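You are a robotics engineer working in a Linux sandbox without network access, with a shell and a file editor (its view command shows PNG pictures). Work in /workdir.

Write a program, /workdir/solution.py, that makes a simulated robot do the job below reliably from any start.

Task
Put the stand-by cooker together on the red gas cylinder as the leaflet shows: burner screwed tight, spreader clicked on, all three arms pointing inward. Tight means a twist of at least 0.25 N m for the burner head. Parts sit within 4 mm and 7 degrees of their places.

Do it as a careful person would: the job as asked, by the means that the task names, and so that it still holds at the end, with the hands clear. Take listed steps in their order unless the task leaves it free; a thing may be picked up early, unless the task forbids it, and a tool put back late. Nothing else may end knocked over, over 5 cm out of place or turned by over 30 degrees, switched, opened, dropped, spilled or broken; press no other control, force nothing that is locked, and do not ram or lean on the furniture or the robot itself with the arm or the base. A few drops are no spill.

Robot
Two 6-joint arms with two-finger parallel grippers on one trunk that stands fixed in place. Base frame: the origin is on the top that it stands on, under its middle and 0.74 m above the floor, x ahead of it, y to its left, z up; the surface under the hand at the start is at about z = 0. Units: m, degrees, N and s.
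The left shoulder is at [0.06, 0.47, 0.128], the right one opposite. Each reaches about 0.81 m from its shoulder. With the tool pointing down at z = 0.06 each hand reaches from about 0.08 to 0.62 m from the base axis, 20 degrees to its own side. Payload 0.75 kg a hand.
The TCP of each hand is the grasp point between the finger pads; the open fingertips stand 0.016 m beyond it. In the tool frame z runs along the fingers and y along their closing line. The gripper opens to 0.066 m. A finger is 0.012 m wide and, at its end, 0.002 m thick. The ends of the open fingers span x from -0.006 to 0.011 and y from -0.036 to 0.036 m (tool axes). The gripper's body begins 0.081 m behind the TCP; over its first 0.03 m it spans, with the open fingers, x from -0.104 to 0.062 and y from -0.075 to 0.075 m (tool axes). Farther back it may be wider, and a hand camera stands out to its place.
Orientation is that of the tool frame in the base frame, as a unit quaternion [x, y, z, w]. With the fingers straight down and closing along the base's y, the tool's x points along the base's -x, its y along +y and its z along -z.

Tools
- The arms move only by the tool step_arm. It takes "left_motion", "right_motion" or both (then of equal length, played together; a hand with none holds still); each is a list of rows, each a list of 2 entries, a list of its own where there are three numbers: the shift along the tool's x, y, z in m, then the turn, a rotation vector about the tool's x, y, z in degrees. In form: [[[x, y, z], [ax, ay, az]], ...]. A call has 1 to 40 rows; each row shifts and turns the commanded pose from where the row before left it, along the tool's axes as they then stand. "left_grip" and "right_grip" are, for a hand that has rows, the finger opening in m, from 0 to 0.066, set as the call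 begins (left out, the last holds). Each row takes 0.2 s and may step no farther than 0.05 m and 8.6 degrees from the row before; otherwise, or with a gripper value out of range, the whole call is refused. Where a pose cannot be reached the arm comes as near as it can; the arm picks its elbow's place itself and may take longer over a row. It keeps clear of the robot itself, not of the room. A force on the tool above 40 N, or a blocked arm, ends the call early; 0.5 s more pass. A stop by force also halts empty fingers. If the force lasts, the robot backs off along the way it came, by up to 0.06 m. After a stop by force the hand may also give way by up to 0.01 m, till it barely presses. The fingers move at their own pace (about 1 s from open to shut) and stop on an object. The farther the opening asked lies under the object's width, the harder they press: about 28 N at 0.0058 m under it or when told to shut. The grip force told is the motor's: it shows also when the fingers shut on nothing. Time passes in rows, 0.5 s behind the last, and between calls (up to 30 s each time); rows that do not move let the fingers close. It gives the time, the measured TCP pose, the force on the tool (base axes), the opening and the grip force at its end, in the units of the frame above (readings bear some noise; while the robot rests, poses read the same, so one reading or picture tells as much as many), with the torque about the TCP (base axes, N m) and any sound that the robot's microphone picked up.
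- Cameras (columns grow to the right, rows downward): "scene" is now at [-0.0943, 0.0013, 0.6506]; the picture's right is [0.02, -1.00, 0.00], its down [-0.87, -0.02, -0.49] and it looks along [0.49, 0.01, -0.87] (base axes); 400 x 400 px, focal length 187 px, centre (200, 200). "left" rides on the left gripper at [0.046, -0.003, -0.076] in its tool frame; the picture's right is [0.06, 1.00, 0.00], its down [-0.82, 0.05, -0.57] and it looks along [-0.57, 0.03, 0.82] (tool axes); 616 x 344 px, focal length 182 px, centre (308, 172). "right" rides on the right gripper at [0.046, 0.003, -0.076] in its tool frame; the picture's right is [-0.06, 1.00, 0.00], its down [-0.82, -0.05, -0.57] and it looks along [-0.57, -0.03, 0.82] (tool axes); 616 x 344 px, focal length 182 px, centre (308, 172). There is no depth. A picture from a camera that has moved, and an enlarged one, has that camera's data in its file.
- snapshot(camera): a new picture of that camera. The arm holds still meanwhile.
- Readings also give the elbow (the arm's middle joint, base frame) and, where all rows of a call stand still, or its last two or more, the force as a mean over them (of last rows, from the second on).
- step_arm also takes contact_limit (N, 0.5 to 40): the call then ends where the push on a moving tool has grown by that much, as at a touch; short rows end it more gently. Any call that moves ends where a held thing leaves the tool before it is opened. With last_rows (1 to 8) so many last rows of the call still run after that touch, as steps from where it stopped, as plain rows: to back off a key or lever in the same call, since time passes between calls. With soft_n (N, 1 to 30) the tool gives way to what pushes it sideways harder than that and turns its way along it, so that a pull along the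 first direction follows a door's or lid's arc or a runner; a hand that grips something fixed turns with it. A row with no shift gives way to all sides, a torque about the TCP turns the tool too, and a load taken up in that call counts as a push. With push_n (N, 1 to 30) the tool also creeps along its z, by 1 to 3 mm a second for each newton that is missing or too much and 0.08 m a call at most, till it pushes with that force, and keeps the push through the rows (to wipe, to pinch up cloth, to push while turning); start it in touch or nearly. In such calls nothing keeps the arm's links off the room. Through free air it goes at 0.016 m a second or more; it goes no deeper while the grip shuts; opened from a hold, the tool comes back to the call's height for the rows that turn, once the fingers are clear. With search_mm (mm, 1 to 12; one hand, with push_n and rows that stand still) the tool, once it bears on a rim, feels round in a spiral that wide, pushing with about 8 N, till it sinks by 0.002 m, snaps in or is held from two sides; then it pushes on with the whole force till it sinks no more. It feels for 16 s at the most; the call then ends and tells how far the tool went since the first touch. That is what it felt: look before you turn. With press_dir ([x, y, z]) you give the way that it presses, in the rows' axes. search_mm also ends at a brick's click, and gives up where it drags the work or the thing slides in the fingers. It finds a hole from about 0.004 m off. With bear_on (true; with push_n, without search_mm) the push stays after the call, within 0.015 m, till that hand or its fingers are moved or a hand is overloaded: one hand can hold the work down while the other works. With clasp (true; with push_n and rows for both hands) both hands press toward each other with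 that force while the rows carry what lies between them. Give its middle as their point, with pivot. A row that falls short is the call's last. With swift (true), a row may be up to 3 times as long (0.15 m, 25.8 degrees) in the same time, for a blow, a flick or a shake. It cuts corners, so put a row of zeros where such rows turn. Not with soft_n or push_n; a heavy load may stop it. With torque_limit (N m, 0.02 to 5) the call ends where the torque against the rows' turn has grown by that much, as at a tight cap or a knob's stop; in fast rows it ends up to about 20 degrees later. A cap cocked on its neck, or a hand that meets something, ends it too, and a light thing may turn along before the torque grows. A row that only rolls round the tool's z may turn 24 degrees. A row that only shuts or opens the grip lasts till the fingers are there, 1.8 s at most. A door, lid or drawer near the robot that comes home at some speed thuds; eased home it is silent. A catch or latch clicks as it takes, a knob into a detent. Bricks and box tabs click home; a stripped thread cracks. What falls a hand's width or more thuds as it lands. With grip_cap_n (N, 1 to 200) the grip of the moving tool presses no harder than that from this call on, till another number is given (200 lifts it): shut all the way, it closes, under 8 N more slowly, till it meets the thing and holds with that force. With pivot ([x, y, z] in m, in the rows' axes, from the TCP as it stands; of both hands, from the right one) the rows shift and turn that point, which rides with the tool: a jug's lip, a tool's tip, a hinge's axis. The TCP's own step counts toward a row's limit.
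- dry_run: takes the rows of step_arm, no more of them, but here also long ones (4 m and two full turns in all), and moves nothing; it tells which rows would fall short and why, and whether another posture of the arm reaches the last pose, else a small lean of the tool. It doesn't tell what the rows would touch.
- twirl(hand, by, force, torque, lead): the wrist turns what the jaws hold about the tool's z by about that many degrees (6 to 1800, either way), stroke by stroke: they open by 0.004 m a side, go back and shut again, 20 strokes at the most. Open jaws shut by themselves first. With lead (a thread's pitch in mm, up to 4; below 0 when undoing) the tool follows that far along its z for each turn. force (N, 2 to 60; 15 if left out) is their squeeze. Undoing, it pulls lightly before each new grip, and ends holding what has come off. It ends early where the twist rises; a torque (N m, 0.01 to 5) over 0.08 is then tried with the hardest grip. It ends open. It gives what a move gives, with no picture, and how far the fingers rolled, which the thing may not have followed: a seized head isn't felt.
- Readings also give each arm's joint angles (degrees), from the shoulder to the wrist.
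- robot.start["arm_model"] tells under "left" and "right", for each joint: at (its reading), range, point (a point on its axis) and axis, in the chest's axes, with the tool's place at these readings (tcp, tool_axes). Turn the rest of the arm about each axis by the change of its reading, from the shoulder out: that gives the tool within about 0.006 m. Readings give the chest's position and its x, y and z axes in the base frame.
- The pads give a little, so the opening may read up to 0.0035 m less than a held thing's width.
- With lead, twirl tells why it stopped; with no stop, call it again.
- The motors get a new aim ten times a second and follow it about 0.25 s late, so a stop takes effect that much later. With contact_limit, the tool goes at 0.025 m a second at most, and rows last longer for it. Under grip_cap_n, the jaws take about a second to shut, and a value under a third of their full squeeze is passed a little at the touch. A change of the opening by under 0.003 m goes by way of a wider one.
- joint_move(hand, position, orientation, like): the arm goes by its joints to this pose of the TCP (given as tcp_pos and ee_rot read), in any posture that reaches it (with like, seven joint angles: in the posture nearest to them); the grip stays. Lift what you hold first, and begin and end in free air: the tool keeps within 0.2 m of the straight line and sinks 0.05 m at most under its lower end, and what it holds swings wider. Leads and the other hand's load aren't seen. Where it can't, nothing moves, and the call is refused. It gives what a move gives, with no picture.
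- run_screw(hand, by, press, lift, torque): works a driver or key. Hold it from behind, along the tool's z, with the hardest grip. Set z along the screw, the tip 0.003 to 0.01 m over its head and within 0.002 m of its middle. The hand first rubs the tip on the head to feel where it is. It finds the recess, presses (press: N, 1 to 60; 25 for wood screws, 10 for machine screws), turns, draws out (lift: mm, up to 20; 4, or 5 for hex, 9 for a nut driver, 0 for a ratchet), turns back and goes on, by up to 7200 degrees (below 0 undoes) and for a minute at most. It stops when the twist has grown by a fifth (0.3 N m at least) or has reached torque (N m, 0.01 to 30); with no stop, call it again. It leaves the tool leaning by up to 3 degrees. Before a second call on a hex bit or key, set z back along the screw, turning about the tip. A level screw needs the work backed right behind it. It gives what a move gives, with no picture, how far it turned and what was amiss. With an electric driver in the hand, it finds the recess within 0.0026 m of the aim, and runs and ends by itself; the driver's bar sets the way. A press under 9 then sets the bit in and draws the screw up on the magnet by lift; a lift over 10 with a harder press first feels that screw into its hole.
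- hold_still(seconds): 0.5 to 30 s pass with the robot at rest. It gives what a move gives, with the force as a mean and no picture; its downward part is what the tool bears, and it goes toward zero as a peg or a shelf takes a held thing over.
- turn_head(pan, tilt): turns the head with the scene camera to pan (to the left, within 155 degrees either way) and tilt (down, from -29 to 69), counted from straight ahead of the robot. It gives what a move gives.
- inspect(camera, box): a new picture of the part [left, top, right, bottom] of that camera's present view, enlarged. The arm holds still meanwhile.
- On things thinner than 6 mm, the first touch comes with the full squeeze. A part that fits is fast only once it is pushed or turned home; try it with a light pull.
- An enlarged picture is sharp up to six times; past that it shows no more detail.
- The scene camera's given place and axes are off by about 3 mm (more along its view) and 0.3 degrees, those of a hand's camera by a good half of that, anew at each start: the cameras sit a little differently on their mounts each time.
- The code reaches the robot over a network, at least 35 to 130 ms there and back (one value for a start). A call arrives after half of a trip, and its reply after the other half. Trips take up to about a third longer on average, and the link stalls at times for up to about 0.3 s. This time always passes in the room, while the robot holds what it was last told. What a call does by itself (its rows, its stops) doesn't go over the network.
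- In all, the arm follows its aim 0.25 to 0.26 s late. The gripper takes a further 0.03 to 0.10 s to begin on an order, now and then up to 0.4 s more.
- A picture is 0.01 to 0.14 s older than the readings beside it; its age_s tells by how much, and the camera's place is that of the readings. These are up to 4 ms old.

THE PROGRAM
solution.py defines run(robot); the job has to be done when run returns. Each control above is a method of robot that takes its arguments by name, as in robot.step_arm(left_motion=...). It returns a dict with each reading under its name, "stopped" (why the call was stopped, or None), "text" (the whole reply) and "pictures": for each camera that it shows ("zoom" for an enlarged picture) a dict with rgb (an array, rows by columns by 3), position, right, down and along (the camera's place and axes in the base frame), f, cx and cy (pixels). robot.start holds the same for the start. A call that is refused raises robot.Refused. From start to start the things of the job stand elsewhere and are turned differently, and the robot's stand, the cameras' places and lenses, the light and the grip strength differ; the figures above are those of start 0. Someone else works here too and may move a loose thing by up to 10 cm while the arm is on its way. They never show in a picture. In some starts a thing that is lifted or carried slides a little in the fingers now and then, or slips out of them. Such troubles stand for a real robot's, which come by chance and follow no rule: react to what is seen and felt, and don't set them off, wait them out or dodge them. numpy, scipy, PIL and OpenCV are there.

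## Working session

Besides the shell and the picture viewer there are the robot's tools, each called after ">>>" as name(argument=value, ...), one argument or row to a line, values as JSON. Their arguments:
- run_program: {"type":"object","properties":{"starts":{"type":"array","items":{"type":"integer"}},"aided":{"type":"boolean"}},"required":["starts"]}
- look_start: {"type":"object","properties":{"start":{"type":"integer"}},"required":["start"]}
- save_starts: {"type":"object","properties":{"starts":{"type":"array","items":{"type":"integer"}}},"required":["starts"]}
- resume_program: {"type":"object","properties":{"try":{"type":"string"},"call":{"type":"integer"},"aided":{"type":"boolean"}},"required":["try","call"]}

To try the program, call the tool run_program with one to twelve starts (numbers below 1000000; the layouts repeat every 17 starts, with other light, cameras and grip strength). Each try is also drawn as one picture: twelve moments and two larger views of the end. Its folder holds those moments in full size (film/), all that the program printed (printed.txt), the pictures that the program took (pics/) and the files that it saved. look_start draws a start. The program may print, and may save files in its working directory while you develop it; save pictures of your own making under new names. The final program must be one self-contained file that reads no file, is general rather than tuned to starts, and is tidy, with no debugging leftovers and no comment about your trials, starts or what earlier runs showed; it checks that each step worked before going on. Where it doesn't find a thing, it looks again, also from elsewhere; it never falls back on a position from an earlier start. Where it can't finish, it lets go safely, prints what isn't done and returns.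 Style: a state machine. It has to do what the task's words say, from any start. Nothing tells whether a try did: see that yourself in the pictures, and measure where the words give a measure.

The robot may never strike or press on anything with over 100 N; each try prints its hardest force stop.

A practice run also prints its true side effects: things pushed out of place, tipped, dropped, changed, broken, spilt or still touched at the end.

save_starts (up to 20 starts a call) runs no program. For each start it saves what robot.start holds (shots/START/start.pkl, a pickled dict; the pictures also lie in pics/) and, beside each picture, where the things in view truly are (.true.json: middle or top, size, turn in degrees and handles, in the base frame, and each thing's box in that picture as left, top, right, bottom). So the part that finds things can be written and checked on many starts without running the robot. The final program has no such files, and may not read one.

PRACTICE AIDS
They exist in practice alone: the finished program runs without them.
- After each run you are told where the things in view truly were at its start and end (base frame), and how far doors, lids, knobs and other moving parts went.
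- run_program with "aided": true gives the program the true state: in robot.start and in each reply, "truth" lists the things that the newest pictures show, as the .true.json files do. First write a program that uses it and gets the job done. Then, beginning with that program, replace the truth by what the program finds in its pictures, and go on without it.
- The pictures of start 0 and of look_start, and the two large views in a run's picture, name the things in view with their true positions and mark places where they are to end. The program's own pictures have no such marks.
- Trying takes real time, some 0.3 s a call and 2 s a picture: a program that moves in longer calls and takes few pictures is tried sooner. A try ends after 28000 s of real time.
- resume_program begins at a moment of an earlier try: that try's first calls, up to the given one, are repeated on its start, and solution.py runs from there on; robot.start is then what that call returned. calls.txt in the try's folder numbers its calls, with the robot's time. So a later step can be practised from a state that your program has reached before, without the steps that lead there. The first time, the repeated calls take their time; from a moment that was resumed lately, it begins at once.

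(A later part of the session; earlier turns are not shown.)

```bash
cd /workdir/dev; cat p95_job.py
```

```text
# ---------------------------------------------------------------------------- the job

class Job:
    """The state machine.  Each state is a method that gives the next state; a setback leads to recover."""

    HEAD_ANGLES = [(8, 55), (25, 50), (-10, 62)]
    DITHER = np.array([(0, 0), (0, 0), (1, 0), (-1, 0), (0, 1), (0, -1),
                       (1.5, 1.5), (-1.5, -1.5), (1.5, -1.5), (-1.5, 1.5)]) * MM  # where a foot is tried, in turn
    CRUISE = 0.25  # the height at which a hand crosses the table
    ENTERED = 2.2 * MM  # how far under the rim a foot has to be seen to count as in
    RESISTS, TIGHT = 0.28, 0.55  # the twists (N m) read when the burner head begins to resist, and when it is tight
    PATIENCE = 10  # how many setbacks a step may have
    MISFITS = (ArithmeticError, LookupError, ValueError, cv2.error)  # what a fit to a useless picture may raise

    def __init__(self, robot):
        self.robot, self.scene, self.camera = robot, Scene(), HeadCamera(robot)
        self.hands = [Hand(robot, name) for name in ('right', 'left')]
        self.planner = Planner(self.scene, self.hands)
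        self.hand, self.move, self.origin, self.trouble = self.hands[0], None, None, None
        self.closeup, self.calibrated, self.approved = None, [], False
        self.setbacks, self.misses = Counter(), Counter()  # of each step; how often a thing was not where it seemed

    def run(self):
        state = self.survey
        while state:
            try:
                state = state()
            except (Setback, self.robot.Refused, *self.MISFITS) as trouble:
                print(f'{state.__name__}: {trouble}')
                state = self.remedy(trouble)
        print('Not done: ' + ', '.join(self.undone) if self.undone else 'The cooker is put together.')

    def remedy(self, trouble):
        """The state that deals with a setback; a step that has had too many of them is given up."""
        self.trouble, step = trouble, self.undone[0]
        self.setbacks[step] += 1
        if self.setbacks[step] <= self.PATIENCE:
            return getattr(self, getattr(trouble, 'remedy', 'recover'))
        return self.give_up if self.setbacks[step] <= self.PATIENCE + 3 else None

    @property
    def undone(self):
        scene = self.scene
        steps = [('wind shield on the stud', scene.shield in scene.mounted),
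                 ('burner head on the stud', scene.head in scene.mounted),
                 ('burner head screwed tight', scene.tight),
                 ('flame spreader clicked on', scene.spreader in scene.mounted)]
        steps += [(f'arm {k + 1} in its socket', k < sum(arm in scene.mounted for arm in scene.arms)) for k in range(3)]
        steps += [('last look at the cooker', self.approved)]
        return [name for name, done in steps if not done]

    # ---- getting about

    def travel(self, goal, grip=None):
        """Takes the working hand, with what it holds, through free air to a posture; to a low one from above."""
        hand, room = self.hand, self.scene.room()
        carried = [np.pad(apply(part.T, part.shape.skin), ((0, 0), (0, 1)))
                   for part in self.scene.held if part.parent is hand.body]
        balls = np.vstack([hand_balls(max(hand.value('width'), grip or 0)), *carried])

        def clearance(q):
            return room.clearance(hand.balls_at(q, balls))

        stops, end = [hand.joints, goal], hand.pose_at(goal)
        over = hand.joints_near(shift(z=self.CRUISE - end[2, 3]) @ end)
        descends = end[2, 3] + 0.06 < self.CRUISE < hand.pose[2, 3] + 0.02
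        if descends and np.isfinite(strain(over)) and clearance(over[None])[0] > 0.02:
            stops.insert(1, over)
        route = [q for start, stop in zip(stops, stops[1:]) for q in find_route(start, stop, clearance)]
        if hand.adrift:
            hand.resync()
        hand.follow(route, grip=grip)

    def park(self):
        if not self.hand.parked:
            self.travel(Hand.PARK)
            self.hand.parked = True

    def use(self, hand):
        if hand is not self.hand:
            self.park()
            self.hand = hand

    def withdraw(self, part):
        """Lets a part go and draws the hand back along its fingers."""
        self.hand.grip(part.parting)
        self.hand.line(part.backed(self.hand.pose), 0.012)

    # ---- finding things

    def survey(self):
        """Seeks all loose things with the head's camera; a part that was missed twice is left to the hands' cameras."""
        scene = self.scene
        for hand in self.hands:
            self.use(hand)
            self.park()
        for angles in self.HEAD_ANGLES:
            self.camera.face(*angles)
            tiles = [self.camera.view(points) for points in Scene.TILES]
            scene.spot(scene.leaflet, self.camera, [self.camera.whole])
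            found = scene.spot(scene.cylinder, self.camera, tiles)
            if found:
                self.camera.correct(scene.cylinder)
            scene.spot(scene.tray, self.camera, [self.camera.whole])
            scene.spot(scene.holder, self.camera, tiles[::-1])
            for part in scene.parts:
                if part.parent is None and part.strayed and not part.known:
                    scene.recall(part, self.camera)
                if part.parent is None and self.misses[part] < 2:
                    scene.spot(part, self.camera, tiles)
            if found and scene.holder.known and scene.leaflet.known:
                break
        if not found:
            raise Lost(scene.cylinder)
        for part in scene.parts:
            if part.parent is scene.cylinder and scene.seated(part, loose=True):
                scene.mount(part)
        return self.calibrate

    def calibrate(self):
        """Learns each hand's errors from four unlike views of the cylinder."""
        cylinder = self.scene.cylinder
        for hand in self.hands:
            if hand in self.calibrated:
                continue
            self.use(hand)
            options, chosen, looks = self.planner.views(hand, cylinder, apply(cylinder.T, [0, 0, 0.14]), 0.22), [], []
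            for _ in range(min(4, len(options))):
                novelty = [min([np.linalg.norm(q - other) for _, other, _ in chosen], default=0) for _, q, _ in options]
                chosen.append(options[np.argmax([new / 30 - cost for new, (cost, _, _) in zip(novelty, options)])])
            for _, q, _ in sorted(chosen, key=lambda option: option[1][5]):
                self.travel(q, 0.066)
                looks.append((hand.view(), hand.joints))
            if len(looks) < 3 or hand.calibrate(looks, Body(self.scene.whole(cylinder), cylinder.T)) > 4:
                raise Setback(f'the {hand.name} hand could not be calibrated')
            self.calibrated.append(hand)
        return self.choose

    def face(self, thing, point, distance):
        """Takes a hand's camera to where it has a point of a thing in sight; tells whether there is such a place."""
        options = [(cost + 3 * (1 - way[2]), (hand, q)) for hand in self.hands
                   for cost, q, way in self.planner.views(hand, thing, point, distance)]
        if options:
            hand, q = cheapest(options, '')
            self.use(hand)
            self.travel(q, 0.066)
        return bool(options)

    def search(self, thing):
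        """Seeks a thing with the hands' cameras: where it was lost, behind the cylinder, then all over the table."""
        self.misses[thing] = 0
        likely = [thing.world[:2, 3]] * thing.strayed + [self.scene.cylinder.T[:2, 3] * 1.6]
        for x, y in [*likely, *itertools.product((0.45, 0.2), (0.25, 0.0, -0.2))]:
            point = np.array([x, y, 0.05])
            if self.face(thing, point, 0.26):
                if self.scene.spot(thing, self.hand, [self.hand.view(point + around(0.14, 0.14)), self.hand.view()]):
                    return
        raise Setback(f'the {thing.name} was not found')

    # ---- the steps

    def choose(self):
        """Goes to the leaflet's first step that isn't done."""
        scene = self.scene
        if scene.held:
            return self.carry
        if scene.head in scene.mounted and not scene.tight:
            return self.screw
        loose = [part for part in scene.parts if part not in scene.mounted]
        if not loose:
            return self.finish
        for part in loose if loose[0] in scene.arms else loose[:1]:
            if not part.located:
                self.search(part.chain[-1])
            if part.parent is scene.cylinder and part.crown and (part in scene.arms or not part.pressed):
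                self.move = self.planner.pressing(part)
                return self.press
        self.move = self.planner.arm_move() if loose[0] in scene.arms else self.planner.move(loose[0])
        return self.pick

    def approach(self, part, grasp, focus):
        """Brings the open fingers round a part; focus is the part, or the thing that it sits on."""
        hand, planned = self.hand, part.poised
        self.travel(hand.joints_near(part.backed(planned @ grasp)), part.opening)
        self.scene.sight(hand, focus)
        if np.greater(gap(planned, part.poised), (0.03, 12)).any():
            raise Turned(f'the {part.name} lies otherwise than planned for')
        hand.line(part.backed(part.poised @ grasp), 0.012)
        for back in (0.022, 0.0):
            hand.line(part.poised @ grasp @ shift(z=-back), 0.006)
            self.behold(part, focus)
        for _ in range(2):
            if gap(hand.pose, part.poised @ grasp)[0] > 2 * MM:
                hand.centre(np.zeros(3), (part.poised @ grasp)[:3, 3], 1.0 * MM, tries=3)
                self.behold(part, focus)
        if (inv(hand.pose) @ part.poised @ grasp)[2, 3] > 3.5 * MM:
            raise Setback(f'the fingers are held up beside the {part.name}')

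    def behold(self, part, focus):
        """Checks from close by where a part is."""
        view = self.hand.view(margin(apply(part.world, part.shape.corners), 0.025 if focus is not part else 0.008))
        matches = self.scene.refine([view], {focus: (2, np.minimum(focus.sway, 1.0) + 0.3)}, (2, 1.2, 0.8, 0.5))
        if max(matches.values()) < 0.4:
            raise Lost(focus)
        if matches[part] < 0.25:
            raise Lost(part)

    def close_on(self, part):
        self.hand.grip(0)
        if not self.holds(part):
            raise Setback(f'the fingers did not get hold of the {part.name}')

    def pick(self):
        hand, part, spin, grasp, _ = self.move
        self.use(hand)
        self.approach(part, spin @ grasp, part.chain[-1])
        self.close_on(part)
        self.origin, part.pressed = (part.parent, part.world), False
        off = inv(hand.pose) @ part.world @ spin @ grasp
        part.place(hand.pose @ pose(off[:3, 3] * [1, 0, 1], rotvec(off) * [0, 1, 0]) @ inv(grasp), hand.body)
        if part in self.scene.mounted:
            self.scene.mounted.remove(part)
        return self.lift

    def lift(self):
        """Raises the part in stages; an arm is put back if it slides in the fingers or takes the holder along."""
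        (hand, part), (base, origin), start = self.move[:2], self.origin, self.hand.pose
        up = base.world[:3, 2] if base else UP
        for height in part.lifts:
            hand.line(pose(height * up) @ start, 0.008)
            view = self.gauge()
            risen = (part.world - origin)[:3, 3] @ up
            slid = base and (hand.pose - start)[:3, 3] @ up - risen > 0.01 and risen < 0.042
            if slid or base is self.scene.holder and self.scene.hoisted(view, height):
                hand.line(pose(-max(risen, 0) * up) @ hand.pose, 0.005)
                part.place(origin, base)
                self.withdraw(part)
                raise Setback(f'the {part.name} slid in the fingers' if slid else 'the holder came up with the arm')
        return self.carry

    def holds(self, part):
        return part.widths[0] < self.hand.value('width') < part.widths[1]

    def gauge(self):
        """Checks that the part is in the fingers, and how; gives the view."""
        hand, part = self.move[:2]
        if not self.holds(part):
            raise Setback(f'the {part.name} is no longer held')
        view = hand.view(margin(apply(part.world, part.shape.corners), part.slide))
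        if self.scene.gauge(view, part, self.move.grasp) < 0.3:
            raise Setback(f'the {part.name} is not seen in the fingers')
        return view

    def holding_at(self, height):
        """The tool pose that has the held part over its place, with its foot at a height on the cylinder."""
        return self.scene.cylinder.world @ self.move.place @ shift(z=height) @ inv(self.move.part.T)

    def carry(self):
        self.use(self.move.hand)
        self.move = self.planner.onward(self.move)
        if self.move.place is None:
            return self.lay
        self.travel(self.planner.lookout(self.move))
        self.scene.sight(self.hand, self.scene.cylinder)
        self.travel(self.hand.joints_near(self.holding_at(self.move.part.entry + HOVER)))
        self.gauge()
        return self.mate

    @property
    def foot(self):
        """Where the held part's foot is, counted from its place and from the cylinder's bottom."""
        return (inv(self.scene.cylinder.world @ self.move.place) @ self.move.part.world)[:3, 3]

    def look(self):
        """Measures the held part against the cylinder; gives its foot."""
        hand, part, scene = self.hand, self.move.part, self.scene
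        mouth = apply(scene.cylinder.world @ self.move.place, [[0, 0, part.entry]])
        socket = scene.socket_at(self.move.place)
        overview = hand.view(margin(apply(part.world, part.shape.corners), 0.04))
        self.closeup = hand.view(margin(mouth, 0.03))
        by_socket = part in scene.arms and self.closeup.holds(self.closeup.project(mouth), 40).all()
        if by_socket:
            scene.pinpoint(self.closeup, socket)
        matches = scene.refine([overview, self.closeup], {part: (0.5, 0.5), scene.cylinder: (1.0, 0.2)})
        if matches.pop(part) < 0.3:
            raise Setback(f'the {part.name} has moved in the fingers')
        if max(matches.values()) < 0.25 or by_socket and matches[socket] < 0.5:
            raise Lost(scene.cylinder)
        return self.foot

    def align(self, spot):
        """Brings the held part's foot a little over a spot, onto the line along which it will sink."""
        hand, part = self.move[:2]
        for _ in range(4):
            sinking, height = hand.slopes(part.T[:3, 3])[1], np.clip(self.foot[2] - part.entry, 4 * MM, 6 * MM)
            mouth = apply(self.scene.cylinder.world @ self.move.place, [*spot, part.entry])
            target = mouth + sinking / sinking[2] * height
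            miss = target - part.world[:3, 3]
            if np.linalg.norm(miss[:2]) < 0.5 * MM and abs(miss[2]) < 1.5 * MM:
                return
            hand.centre(part.T[:3, 3], target, 0.3 * MM)
            self.look()

    def peck(self):
        """Dips the held part, anew if it seems to be on its way in; gives how deep its foot has entered."""
        hand, part = self.move[:2]
        for beyond in (4.5 * MM, 6.5 * MM):
            hand.dip(part.T[:3, 3], self.foot[2] - part.entry + beyond)
            depth = part.entry - self.look()[2]
            if not 0.5 * MM < depth < self.ENTERED:
                break
        return depth

    def mate(self):
        """Sets the part on with light pecks, till it is seen to have entered."""
        hand, part = self.move[:2]
        hand.snapped, error = False, np.zeros(2)
        for offset in self.DITHER:
            hand.line(self.holding_at(part.entry + 0.0075), 0.006)
            self.look()
            self.align(offset + error)
            depth = self.peck()
            if depth >= self.ENTERED:
                return self.click if part is self.scene.spreader else self.lower
            # A foot that seems to have stopped above the rim lies farther from the camera than it seems.
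            sight = self.foot - (inv(self.scene.cylinder.world @ self.move.place) @ self.closeup.camera)[:3, 3]
            stopped_above = np.clip(-depth - 0.3 * MM, 0, 2 * MM)
            error = 0.8 * sight[:2] / min(sight[2], -0.7 * np.linalg.norm(sight)) * stopped_above
            hand.line(shift(z=0.0075) @ hand.pose, 0.006)
            self.gauge()
        raise Setback(f'the {part.name} would not go in')

    def lower(self):
        """Lowers the part that has entered, a little at a time."""
        hand, part, stalls = self.hand, self.move.part, 0
        while stalls < 4:
            before = self.foot[2]
            if np.linalg.norm(self.foot[:2]) > 3.5 * MM:
                raise Setback(f'the {part.name} has gone down beside its place')
            if part in self.scene.arms and before < part.entry - 0.014 and not self.scene.sheathed(self.closeup, part):
                raise Lost(self.scene.cylinder)
            if before < part.release + (2 + stalls) * MM:
                return self.release
            hand.glide(hand.straight(self.holding_at(max(before - 0.009, part.release - MM))), 0.003, pause=3)
            stalls += before - self.look()[2] < 2 * MM
        raise Setback(f'the {part.name} sticks on its way down')

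    def push(self):
        """Pushes straight down: a spreader ever harder till it is heard to snap, an arm just lightly."""
        hand, part = self.move[:2]
        for force in (14, 19, 25) if part is self.scene.spreader else (8,):
            if not hand.snapped:
                hand.rest(12, push_n=force, press_dir=(-UP @ hand.pose[:3, :3]).tolist())
        if part is self.scene.spreader:
            self.scene.clicked = hand.snapped

    def click(self):
        self.push()
        return self.release

    def press(self):
        """Pushes a part that sits in its place, but isn't home, down with the shut fingertips."""
        hand, part, _, grasp, _ = self.move
        self.use(hand)
        self.travel(hand.joints_near(part.backed(part.poised @ grasp)), part.parting)
        self.scene.sight(hand, self.scene.cylinder)
        hand.grip(0)
        over = shift(z=0.012) @ part.poised @ grasp
        hand.line(over, 0.008)
        hand.centre(np.zeros(3), over[:3, 3], MM, tries=4)
        hand.snapped, part.pressed = False, True
        self.push()
        hand.line(part.backed(hand.pose), 0.012)
        hand.grip(part.parting)
        return self.check

    def release(self):
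        part, place = self.move.part, self.move.place
        height = min((inv(self.scene.cylinder.world) @ part.world)[2, 3], part.release)
        seat = shift(z=height if part is self.scene.head else part.seat)
        part.place(self.scene.cylinder.world @ place @ seat, self.scene.cylinder)
        self.withdraw(part)
        return self.check

    def inspect(self, part, place, loose):
        """Sees that a part sits in its place."""
        hand, scene = self.hand, self.scene
        scene.sight(hand, scene.cylinder)
        if scene.fathom(hand.view(margin(apply(part.world, part.shape.corners), 0.015)), part, place) < 0.9 * part.sure:
            raise Lost(part)
        if not scene.seated(part, loose):
            raise Setback(f'the {part.name} does not sit right')
        scene.mount(part)

    def check(self):
        self.inspect(self.move.part, self.move.place, loose=True)
        return self.choose

    def lay(self):
        """Lays down a part that can't go to its place as it is held; this counts as a setback."""
        self.put_down()
        raise Laid(f'the {self.move.part.name} has to be taken anew')

    def nudge(self):
        """Looks from close by at a part that no hand can take, and pushes it free with the fingertips."""
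        part = self.trouble.part
        if not any(self.face(part, apply(part.T, part.shape.middle), distance) for distance in (0.2, 0.26, 0.32)):
            raise Lost(part)
        self.scene.sight(self.hand, part)
        if np.isfinite(self.planner.toil(part, part.T)):
            return self.choose
        hand, start, end = self.planner.nudging(part)
        self.use(hand)
        hand.grip(0)
        self.travel(hand.joints_near(part.backed(start)))
        self.scene.lose(part)
        for tool, stride in ((start, 0.006), (end, 0.004), (part.backed(between(end, start, 0.2)), 0.008)):
            hand.line(tool, stride)
        return self.survey

    def put_down(self):
        hand, part = self.move[:2]
        self.use(hand)
        tool = self.planner.laying(hand, part)
        self.travel(hand.joints_for(shift(z=0.06) @ tool))
        hand.glide(hand.straight(tool), 0.004, pause=3)
        self.scene.lose(part)
        hand.grip(part.opening)
        hand.follow(hand.straight(shift(z=0.06) @ tool), 0.01)

    def screw(self):
        """Turns the burner head clockwise, stroke by stroke, till it resists."""
        scene, head = self.scene, self.scene.head
        hand, grasp, first, last = self.planner.stroke()
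        self.use(hand)
        head.expect(turn('z', -heading(scene.cylinder.T[:3, 0])) @ shift(z=head.T[2, 3]), head.play)
        self.approach(head, turn('z', first) @ grasp, scene.cylinder)
        total, wanted = 0, self.TIGHT
        while total < 2600:
            self.close_on(head)
            band = apply(inv(hand.pose) @ head.world, head.band * UP)
            twist, turned = self.wind(first - last, wanted)
            dragged = (apply(hand.pose, band) - apply(head.world, head.band * UP)) * [1, 1, 0]
            if np.linalg.norm(dragged) > 5 * MM:  # the cylinder has come along with the hand
                scene.cylinder.place(pose(dragged) @ scene.cylinder.T)
            total += max(turned, 60)
            head.expect(shift(z=max(-head.pitch * turned / 360, head.seat - head.T[2, 3])) @ head.T, head.play)
            if twist > wanted:
                self.withdraw(head)
                self.inspect(head, np.eye(4), loose=False)
                scene.tight = True
                return self.choose
            # If the twist rises no further, grip after grip, the cylinder is turning along and less has to do.
            wanted = max((wanted if turned < 60 else self.TIGHT) - 0.08 * (twist > self.RESISTS), 0.35)
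            hand.grip(head.opening)
            hand.follow(self.arc(turned, 0.0), 0.03)
            self.behold(head, scene.cylinder)
            spin = turn('z', first - heading(head.world[:3, 0]))
            hand.line(head.world @ spin @ grasp, 0.004)
        raise Setback('the burner head does not get tight')

    def arc(self, degrees, lead):
        """Joint waypoints that swing the tool round the cylinder's axis."""
        C, start = self.scene.cylinder.world, self.hand.pose
        swings = np.linspace(0, degrees, int(abs(degrees) / 10) + 2)[1:]
        screws = [shift(z=lead * (Head.pitch * a / 360 - MM)) @ turn('z', a) for a in swings]
        return self.hand.trace([C @ T @ inv(C) @ start for T in screws])

    def wind(self, stroke, wanted):
        """Turns the gripped head by one stroke, or till it resists; gives the twist met and the angle turned."""
        hand, start = self.hand, heading(self.hand.pose[:3, 1])

        def turned():
            return wrap(start - heading(hand.pose[:3, 1]) - stroke / 2) + stroke / 2

        for _ in range(8):
            stopped = hand.glide(self.arc(turned() - stroke, 1.0), 0.03, pause=2, torque_limit=0.25)
            if stopped and 'torque' not in stopped:
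                raise Setback(f'the {hand.name} hand was stopped: {stopped}')
            twist = self.tighten(wanted, stroke - turned() + 6) if stopped else 0.0
            if twist > self.RESISTS or not stopped or turned() > stroke - 15:
                break
        return twist, turned()

    def tighten(self, wanted, most):
        """Turns on in small steps, by so many degrees at most, till the twist is as wanted; gives the highest one."""
        hand, highest, strained = self.hand, 0.0, 0
        axis = hand.reading @ inv(hand.pose) @ self.scene.cylinder.world
        for turned in range(2, int(most), 2):
            stopped = hand.play([axis @ turn('z', -2) @ inv(axis) @ hand.aim] * 4)
            highest = max(highest, hand.twist)
            strained += highest > self.RESISTS
            if stopped or highest > wanted or strained >= 6 or turned >= 10 and not strained:
                break
        return highest

    # ---- ends and setbacks

    def finish(self):
        """Takes the hands away and sees that all parts are still on the cylinder."""
        scene = self.scene
        self.park()
        self.camera.face(*self.HEAD_ANGLES[0])
        if not scene.spot(scene.cylinder, self.camera, [self.camera.view(points) for points in Scene.TILES]):
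            raise Lost(scene.cylinder)
        view = self.camera.view(margin(apply(scene.cylinder.world, scene.whole(scene.cylinder).corners), 0.01))
        matches = scene.refine([view], {scene.cylinder: (2, 1)})
        for part in (scene.shield, scene.spreader, *scene.arms):
            if matches[part] < 0.4:
                raise Lost(part)
        self.approved = True

    def recover(self):
        """Gets the hand clear, with its part if it still has it, and looks at everything anew."""
        hand, scene = self.hand, self.scene
        self.planner.shunned.append(hand.pose)
        if isinstance(self.trouble, Lost):
            scene.lose(self.trouble.thing)
            self.misses[self.trouble.thing] += 1
        carried = [part for part in scene.held if part.parent is hand.body]
        if carried and not self.holds(carried[0]):
            scene.lose(carried.pop())
        if hand.pose[2, 3] < 0.3 and not hand.parked:
            if not carried:
                hand.grip(min(0.066, max(hand.value('width') + 0.012, 0.02)))
            clear = shift(z=0.045) @ hand.pose if carried else hand.pose @ shift(z=-0.06)
            hand.glide(hand.straight(clear), 0.01, pause=3)
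        return self.survey

    def give_up(self):
        self.recover()
        if self.scene.held:
            self.put_down()
        self.park()


def run(robot):
    Job(robot).run()
```

```bash
cd /workdir/dev; cat p80_scene.py
```

```text
# ---------------------------------------------------------------------------- the things of the job

RELAY = 25  # the cost of laying a part down on its way, to take it anew


def spun(T, step, span=360):
    return [turn('z', a) @ T for a in range(0, span, step)]


def around(reach, step, rise=0.0):
    """Shifts across the table, and up and down by a rise."""
    return grid((reach, step), (reach, step), (rise, 2 * step))


class Thing(Body):
    """Something to be found.

    rests are the poses in which it may stand or lie at the origin; sway (degrees) and heave (mm) tell how
    far it may seem to be off them.  It is sought in steps of step over the region (middle, half sides),
    where so many tries are fitted; the likeness sure will do if there is no better one, and one that is
    higher by lead ends the search."""

    name, make, rests, sway, heave, step = '', None, [np.eye(4)], (0.3, 0.3, 3), 0, 0.005
    region, tries, sure, lead = ((0.35, 0.08), (0.34, 0.45)), 9, 0.5, 0.0
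    strayed = False  # whether it has been lost from a hand or from its place

    def __init__(self, T=np.eye(4), parent=None):
        super().__init__(type(self).make(), T, parent=parent)
        self.known = False

    @property
    def located(self):
        """Whether it is known where this is, or what it sits on; a thing in a hand doesn't count."""
        return getattr(self.chain[-1], 'known', False)

    @property
    def in_the_way(self):
        """Whether to keep clear of it: a big thing that has been lost may well be about where it was."""
        return self.located or isinstance(self.chain[-1], (Cylinder, Holder)) and self.chain[-1].strayed

    @property
    def resting(self):
        """The pose to be expected, without the lean and height that a hand's errors lend it."""
        top = apply(self.T, [0, 0, 0.14])
        return shift(*top[:2]) @ turn('z', heading(self.T[:3, 0]))

    @property
    def stances(self):
        """The poses that a close look has to try."""
        return [self.resting]

    def rests_near(self, T):
        """Its rests, with their middles over that of a pose."""
        middle = self.shape.middle
        return [pose((apply(T, middle) - apply(R, middle)) * [1, 1, 0]) @ R for R in self.rests]

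    def credit(self, view, T):
        """How well a view agrees with a pose in what the outline doesn't tell."""
        return 1.0


class Leaflet(Thing):
    name, make, sway, step, region = 'leaflet', make_leaflet, (0.2, 0.3, 2), 0.01, ((0.54, 0.08), (0.17, 0.3))
    sure = 0.58
    rests = [turn('z', a) for a in range(-15, 16, 3)]


class Tray(Thing):
    name, make, sway, step, region = 'tray', make_tray, (0.2, 0.2, 2), 0.008, ((0.39, 0.53), (0.15, 0.2))
    rests = [turn('z', a) for a in range(-12, 13, 3)]


class Cylinder(Thing):
    name, make, heave, sure = 'cylinder', make_cylinder, 4, 0.54

    @property
    def rests(self):
        return spun(turn('z', heading(self.T[:3, 0]) - 60), 5, 120)


class Socket(Thing):
    name, make, sure = 'socket', make_socket, 0.56


class Holder(Thing):
    name, make, rests, sure = 'arm holder', make_holder, spun(np.eye(4), 8), 0.58


class Part(Thing):
    """Something to be mounted.

    grasps are (cost, tool pose) pairs, which may be turned by any of spins; those that cost RELAY or
    more serve only to lay it elsewhere.  The fingers come opened to opening, read within widths when they hold, and
    let go by opening to parting.
    entry, release and seat are the heights of its foot over the cylinder's bottom where it meets what
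    takes it, where it is let go and where it ends; play (mm, degrees) is how loosely it sits there."""

    spins, lifts, step, lead = spun(np.eye(4), 10), (0.06,), 0.004, 0.1
    grasps, opening, widths, parting = [], 0.066, (0, 0), 0.066
    entry, release, seat, play = 0, 0, 0, (0.3, 0.5)
    tall = 0.0  # how much farther than usual it reaches up between the fingers
    slide = 0.012  # how far it can slide in the fingers
    aside = 0.0  # how far it has to be held aside for the cylinder to be seen
    crown = 0.0  # the height of the top on which it can be pressed home
    pressed = False  # whether that has been tried since it was set on

    @property
    def stances(self):
        return [self.T, *self.rests_near(self.T)]

    @property
    def poised(self):
        """Its pose; if it sits loosely on something, the upright one in the middle of its play."""
        if self.parent is None:
            return self.T
        return self.parent.world @ pose(self.T[:3, 3]) @ turn('z', heading(self.T[:3, 0]))

    def settled(self, T):
        """The rest that it falls into when it is let go at a pose."""
        rests = np.concatenate(np.array(self.rests_near(T))[:, None] @ np.array(self.spins))
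        return rests[np.argmax((rests[:, :3, :3] * T[:3, :3]).sum((1, 2)))]

    def backed(self, tools, share=1.0):
        """Tool poses drawn back along the fingers till these are clear of the part, or by a share of that."""
        tools, way = tools.copy(), tools[..., :3, 2]
        tools[..., :3, 3] -= share * way * (0.05 + self.tall * way[..., 2:] ** 4)
        return tools


class Shield(Part):
    name, make, sway, sure = 'wind shield', make_shield, (1, 1, 0), 0.48
    grasps = [((lean / 20) ** 2, shift(-0.055, 0, 0.028) @ downward(90, lean) @ shift(z=-0.008))
              for lean in range(-30, 31, 10)]
    opening, widths, parting, aside = 0.026, (0.0008, 0.006), 0.018, 0.09
    entry, release, seat, play = 0.178, 0.160, 0.158, ((1, 1, 0.3), 0.5)


class Head(Part):
    name, make, sway, sure, tries = 'burner head', make_head, (5, 5, 0), 0.47, 24
    rests = [shift(z=0.002), shift(z=0.063) @ turn('y', 180)]
    rests += [T for tilt in (66, 78, 90) for T in spun(shift(z=0.025) @ turn('y', tilt) @ shift(z=-0.037), 12)]
    rests += [turn('z', a) @ shift(z=0.001) @ turn('y', 165) @ shift(z=-0.063) @ turn('z', a)
              for a in range(0, 360, 30)]
    widths, pitch, band = (0.046, 0.054), 0.0015, 0.047  # band is the height of its ribbed part's middle
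    entry, release, seat, play = 0.178, 0.167, 0.160, ((0.3, 0.3, 1.5), 0.5)

    def grasp(self, lean):
        return shift(z=self.band) @ downward(0, lean) @ shift(z=-0.005)

    @property
    def grasps(self):
        grasps = [(((lean - 15) / 25) ** 2 if abs(lean) < 75 else RELAY, self.grasp(lean))
                  for lean in range(-110, 111, 10)]
        return grasps + [(RELAY, self.grasp(135)), (2 * RELAY, self.grasp(165))]

    def credit(self, view, T):
        """Seen from the side and near enough, its band shows ribs."""
        eye = apply(inv(T), view.camera[:3, 3]) - self.band * UP
        if abs(unit(eye)[2]) > 0.55 or view.f * MM < 0.8 * np.linalg.norm(eye):
            return 1.0
        phi, z = np.meshgrid(heading(eye) * DEG + np.arange(-20, 21) / 26, np.arange(40, 55))
        ribs = apply(T, np.stack([26 * np.cos(phi), 26 * np.sin(phi), z], -1) * MM)
        light = sample(view.rgb, view.project(ribs)).mean(-1)
        along, across = (np.median(np.abs(np.diff(light, axis=axis))) for axis in (0, 1))
        return np.interp((across - along) / (light.mean() + 20), (0.01, 0.08), (0.65, 1.25))


class Spreader(Part):
    name, make, sway, sure, step = 'flame spreader', make_spreader, (8, 8, 0), 0.55, 0.003
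    rests = [shift(z=0.004), shift(z=0.014) @ turn('y', 180)]
    grasps = [((lean / 20) ** 2, shift(z=0.009) @ downward(0, lean) @ shift(-0.002, 0, -0.0115 - abs(lean) * 0.08 * MM))
              for lean in range(-30, 31, 10)]
    # Upside down: by a corner of the fingertips, to be turned over; from above, to be moved to where that can be done.
    grasps += [(cost, shift(z=0.0086) @ downward(0, lean) @ shift(x * MM, 0, -0.0165))
               for cost, lean, x in ((RELAY, 135, 2.2), (3 * RELAY, 180, -2.8))]
    opening, widths, parting = 0.058, (0.034, 0.046), 0.056
    entry, release, seat, crown = 0.2235, 0.2165, 0.2165, 0.0116

    def credit(self, view, T):
        """Only its underside has a dark hole in the middle."""
        under = apply(inv(T), view.camera[:3, 3])[2] < 0
        face = apply(T, grid((0.012, MM), (0.012, MM), (0, 1)) + self.crown * UP * (not under))
        light = cv2.GaussianBlur(sample(view.rgb, view.project(face)).mean(-1).reshape(25, 25), (0, 0), 1.2) + 5
        holed = (light / cv2.morphologyEx(light, cv2.MORPH_CLOSE, np.ones((13, 13))))[7:-7, 7:-7].min() < 0.65
        return 1.0 if holed == under else 0.6


class Arm(Part):
    name, make, sway, sure = 'pot support arm', make_arm, (1.5, 1.5, 3), 0.55
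    rests = [T for side in (-90, 90) for T in spun(shift(z=0.004) @ turn('x', side) @ shift(z=-0.07), 8)]
    spins, lifts, tall, slide = [np.eye(4)], (0.012, 0.03, 0.06), 0.028, 0.045
    # By its flat sides; by its edges, clear of its bar; by the fingertips if it lies.  Its foot stays in sight.
    grasps = [((height - 60) / 12 + (lean / 45) ** 2, shift(z=height * MM) @ downward(0, lean))
              for height in (60, 66, 72) for lean in (0, 10, 20, 30, 40)]
    grasps += [(cost, shift(z=height * MM) @ downward(yaw, lean) @ shift(7 * MM))
               for yaw in (-90, 90) for cost, height, lean in
               ((1.6, 71, 35), (1.9, 70, 42), (2.0, 76, 42), (2.3, 70, 50), (3.2, 77, 50), (3.6, 70, 57))]
    grasps += [(4, shift(z=0.054) @ downward(yaw, lean) @ shift(z=-0.013))
               for yaw in (-90, 90) for lean in (58, 64, 70)]
    grasps += [(RELAY, shift(z=height * MM) @ downward(yaw, lean) @ shift(z=-0.013)) for yaw in (-90, 90)
               for height in (40, 62, 84) for lean in (-115, -90, -65, 65, 90, 115)]
    opening, widths, parting = 0.021, (0.005, 0.0115), 0.017
    entry, release, seat, play, crown = 0.158, 0.137, 0.128, (0.4, 1), 0.115


SOCKETS = [turn('z', 120 * k) @ shift(0.075) @ turn('z', 180) for k in range(3)]
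SLOTS = [shift(0, y, 0.015) @ turn('y', 1) for y in (-0.055, 0, 0.055)]


class Turned(Setback):
    """A part lies otherwise than it seemed from afar."""

    remedy = 'choose'


class Laid(Setback):
    """A part had to be laid down on its way."""

    remedy = 'survey'


class Lost(Setback):
    """A thing is not where it was."""

    def __init__(self, thing):
        super().__init__(f'the {thing.name} is not where it was')
        self.thing = thing


class Wedged(Setback):
    """A loose part lies where no hand can take it."""

    remedy = 'nudge'

    def __init__(self, part):
        super().__init__(f'no hand can take the {part.name} where it lies')
        self.part = part


class Scene:
    """Where the things are, and the looks that tell."""

    TILES = [np.array(list(itertools.product((0.03, 0.62), ys, (0, 0.05)))) for ys in ((0.04, 0.5), (-0.33, 0.14))]

    def __init__(self):
        self.stand = Body(make_stand(), np.eye(4))
        self.leaflet, self.tray, self.cylinder, self.holder = Leaflet(), Tray(), Cylinder(), Holder()
        self.shield, self.head, self.spreader = Shield(), Head(), Spreader()
        self.arms = [Arm(parent=self.holder).expect(T, Arm.play) for T in SLOTS]
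        self.sockets = [Socket(T, self.cylinder) for T in SOCKETS]
        self.parts = [self.shield, self.head, self.spreader, *self.arms]
        self.things = [self.leaflet, self.cylinder, self.holder, *self.parts, *self.sockets, self.tray]
        self.mounted, self.tight, self.clicked = [], False, False

    @property
    def held(self):
        return [thing for thing in self.things if thing.parent not in (None, *self.things)]

    def arm_at(self, base, T):
        there = (arm for arm in self.arms if arm.parent is base and np.linalg.norm((arm.T - T)[:2, 3]) < 0.02)
        return next(there, None)

    def socket_at(self, place):
        return min(self.sockets, key=lambda socket: gap(socket.T, place))

    def place_of(self, part):
        """The place on the cylinder that a part has."""
        return self.socket_at(part.T).T if part in self.arms else np.eye(4)

    def lose(self, thing):
        """Notes that it is no longer known where a thing is."""
        thing.place(thing.world, None)
        thing.known, thing.strayed = False, True
        self.mounted = [part for part in self.mounted if part is not thing]

    def family(self, thing):
        """A thing and what sits on it."""
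        return [other for other in self.things if thing in other.chain]

    def others(self, thing=None):
        """The known things that are neither this one, nor on it, nor in a hand."""
        return [other for other in self.things if thing not in other.chain and other.located]

    def room(self, without=None, floor=Room.FLOOR):
        things = [thing for thing in self.things if thing.in_the_way and without not in thing.chain]
        return Room([self.stand, *things], floor)

    def cast(self, view, without=()):
        """The bodies that may hide something in a view."""
        return [view.carrier, *(thing for thing in self.others() + self.held if thing not in without)]

    def whole(self, thing, members=None):
        """The shape of a thing together with what sits on it, or of some of these, in the thing's frame."""
        shape = Shape(thing.shape.hue)
        for member in members or self.family(thing):
            shape.add(member.shape, inv(thing.world) @ member.world)
        return shape

    def spot(self, thing, camera, views):
        """Seeks a thing where it last was, then all over the table in some views; tells whether it is found."""
        shape, others, room = self.whole(thing), [camera.body, *self.others(thing)], self.room(thing, floor=-1)
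        doubt, found = ((4, 4, thing.heave), thing.sway), []
        height = np.clip(apply(thing.rests[0], shape.middle)[2], 0.015, 0.026)

        def free(places):
            return room.clearance((np.pad(places[:, :2], ((0, 0), (0, 2))) + [0, 0, height, 0])[:, None]) > 0.012

        def matches(view, poses, shifts, step, count=6):
            results = sweep(view, shape, poses, shifts, step, doubt, others, count, level=True)
            return [(likeness * thing.credit(view, guess.T) * min(1.0, view.bared(guess, others) / 0.6), guess)
                    for likeness, guess in results if free(apply(guess.T, [shape.middle]))[0]]

        def guesses():
            if thing.known:
                yield thing.world
            (x, y), (a, b) = thing.region
            places, doubtful = grid((a, thing.step), (b, thing.step), (0, 1)) + [x, y, 0], []
            for view in views:
                results = matches(view, thing.rests, places[free(places)], thing.step, thing.tries)
                middles = np.array([apply(guess.T, shape.middle) for _, guess in results])
                merits = [likeness - 0.5 * thing.sure for likeness, _ in results]
                chosen = leaders(merits or [0], middles, 0.02, thing.tries // 3)
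                yield from (results[k][1].T for k in chosen[:2])
                doubtful += [results[k][1].T for k in chosen[2:]]
            yield from doubtful

        for T in guesses():
            view = camera.view(margin(apply(T, shape.corners), 0.015))
            found += matches(view, thing.rests_near(T), around(0.02, thing.step / 2), thing.step / 2)
            if best(found)[0] > thing.sure + thing.lead:
                break
        likeness, guess = best(found)
        if likeness > thing.sure:
            thing.place(guess.T, None)
            thing.known = True
        return likeness > thing.sure

    def recall(self, part, camera):
        """Seeks a strayed part in the holder and on the cylinder."""
        berths = [(self.cylinder, np.eye(4))]
        if part in self.arms:
            berths = [(self.holder, T @ shift(z=-part.seat)) for T in SLOTS] + [(self.cylinder, T) for T in SOCKETS]
        for base, place in berths:
            if base.known and not self.arm_at(base, place):
                part.place(base.world @ place @ shift(z=part.seat), base)
                view = camera.view(margin(apply(part.world, part.shape.corners), 0.02))
                if self.fathom(view, part, place) > part.sure:
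                    return
        self.lose(part)

    def sight(self, hand, thing):
        """Finds a thing again with a hand's camera, near where it was; a loose part is also sought farther off."""
        shape, found = self.whole(thing), []
        for farther, handicap in [(0.0, 0.0), (0.04, 0.1)][:1 + (thing in self.parts)]:
            view = hand.view(margin(apply(thing.world, thing.shape.corners), 0.02 + farther))
            for offset in around(farther, 0.04):
                for likeness, guess in sweep(view, shape, thing.stances, offset + around(0.02, 0.002, 0.008), 0.002,
                                             (3, thing.sway), self.cast(view, self.family(thing)), 8):
                    tilt = min(angle(guess.T[:3, 2], thing.T[:3, 2]), 25)
                    found.append((likeness * thing.credit(view, guess.T) - tilt / 600 - handicap, guess))
            if best(found)[0] > thing.sure + thing.lead:
                break
        likeness, guess = best(found)
        if likeness < 0.45:
            raise Lost(thing)
        thing.place(guess.T)
        if thing is self.cylinder:
            self.swivel(view)

    def swivel(self, view):
        """Finds out from its sockets whether the cylinder has been turned."""
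        cylinder, riders = self.cylinder, self.sockets + [arm for arm in self.arms if arm.parent is self.cylinder]
        shape, others = self.whole(cylinder, riders), self.cast(view, riders)
        poses = [cylinder.T @ turn('z', a) for a in range(-24, 25)]
        likeness, guess = best(sweep(view, shape, poses, around(MM, MM), 1.5 * MM, (0.7, (0.1, 0.1, 1)), others, 3))
        if likeness > max(Socket.sure, view.match(Body(shape, cylinder.T), others) + 0.15):
            cylinder.place(guess.T)

    def refine(self, views, doubts, spreads=(1.2, 0.8, 0.5, 0.3)):
        """Fits things, with what sits on them, to views from one place; gives each one's best match."""
        members = [member for thing in doubts for member in self.family(thing)]
        others = self.cast(views[0])
        for thing, doubt in doubts.items():
            thing.expect(thing.T, doubt)
        fit([(view, member) for view in views for member in members], others, spreads, trust=0.15)
        for thing in doubts:
            thing.expect(thing.T)
        return {member: max(view.match(member, others, 25) for view in views) for member in members}

    def seek(self, view, thing, frame, doubt, *searches):
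        """Finds a thing that may have shifted, and gives its likeness.

        Each search (poses, shifts, wariness) tries a frame on the thing at some poses and shifts.
        A new pose has to fit better than the old one; the more wary, the better for each mm and degree."""
        shape, others = Shape(thing.shape.hue).add(thing.shape, inv(frame)), self.cast(view, self.family(thing))
        stayed = Body(shape, thing.world @ frame, doubt)
        fit([(view, stayed)], others, (1, 0.7, 0.5, 0.3), trust=0.15)
        options = [(view.likeness(stayed, others), 0.0, stayed)]
        for poses, shifts, wariness in searches:
            options += [(likeness, 0.08 + wariness * np.dot(gap(stayed.T, body.T), (1 / MM, 1)), body)
                        for likeness, body in sweep(view, shape, poses, shifts, MM, doubt, others, 4)]
        likeness, _, found = max(options, key=lambda option: option[0] - option[1])
        thing.place(found.T @ inv(frame))
        return likeness

    def gauge(self, view, part, grasp):
        """Finds how a part sits in the fingers, where it may have swung, and slid down or, less likely, across."""
        tool = part.world @ grasp
        across = unit(np.cross(tool[:3, 1], UP))
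        down = np.cross(tool[:3, 1], across)
        drops = [grid((reach, MM), (part.slide / 2 + 0.004, MM)) + [0, part.slide / 2 - 0.004] for reach in (0, 0.008)]
        slides, shifts = (drop @ [across, down] for drop in drops)
        poses = [tool @ turn('y', a) for a in range(-24, 25, 2)]
        doubt = ((1.5, 0.4, 1.5), (0.7, 2, 0.7))
        return self.seek(view, part, grasp, doubt, (poses, slides, 0.001), (poses, shifts, 0.005))

    def fathom(self, view, part, place):
        """Finds how deep a part sits in its place."""
        depth = (part.entry - part.seat) / 2
        middle = part.parent.world @ place @ shift(z=part.seat + depth)
        shifts = grid((0.002, MM), (0.002, MM), (depth + 0.002, MM))
        return self.seek(view, part, np.eye(4), (1, 1), ([middle], shifts, 0))

    def pinpoint(self, view, socket):
        """Shifts the cylinder till a socket fits best; its rim's inner and outer edges are easily mixed up."""
        home, before = socket.T, socket.world
        self.seek(view, socket, np.eye(4), (0.7, 0.2), ([before], around(0.004, MM), 0))
        self.cylinder.place(pose((socket.world - before)[:3, 3]) @ self.cylinder.T)
        socket.expect(home)

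    def hoisted(self, view, height):
        """Whether the holder has come up with an arm that was raised by some height."""
        holder, start = self.holder, self.holder.T
        shifts = grid((0.004, MM), (0.004, MM), (height / 2, MM))
        likeness = self.seek(view, holder, np.eye(4), (1.5, 1.5), ([shift(z=height / 2) @ start], shifts, 0))
        rise = holder.T[2, 3] - start[2, 3]
        holder.place(start)
        return likeness > 0.5 and rise > 6 * MM

    def sheathed(self, view, arm):
        """Whether an arm's foot is hidden, as it is inside a socket."""
        eye = apply(inv(arm.world), view.camera[:3, 3])
        pixels = view.project(apply(arm.world, unit(eye * [1, 1, 0]) * 3 * MM + np.outer([2, 3, 4, 5], UP) * MM))
        return not view.holds(pixels).all() or sample(view.tint(GREY_HUE), pixels).mean() < 0.5

    def seated(self, part, loose):
        """Whether a part on the cylinder sits as it should, or, if it may be loose, as it should when just let go."""
        off = inv(self.place_of(part)) @ part.T
        highest = (part.release if loose and part is self.head else part.seat) + 4.5 * MM
        upright = np.linalg.norm(off[:2, 3]) < 3 * MM and angle(off[:3, 2], UP) < 6
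        return upright and off[2, 3] < highest and (part is not self.spreader or self.clicked)

    def mount(self, part):
        part.expect(self.place_of(part) @ shift(z=part.T[2, 3] if part is self.head else part.seat), part.play)
        if part not in self.mounted:
            self.mounted.append(part)


def margin(points, width):
    """Points that take in some others with a margin."""
    return np.vstack([points[::5] + width * way for way in (*np.eye(3), *-np.eye(3))])


def best(results):
    return max(results, key=lambda result: result[0], default=(0.0, None))
```

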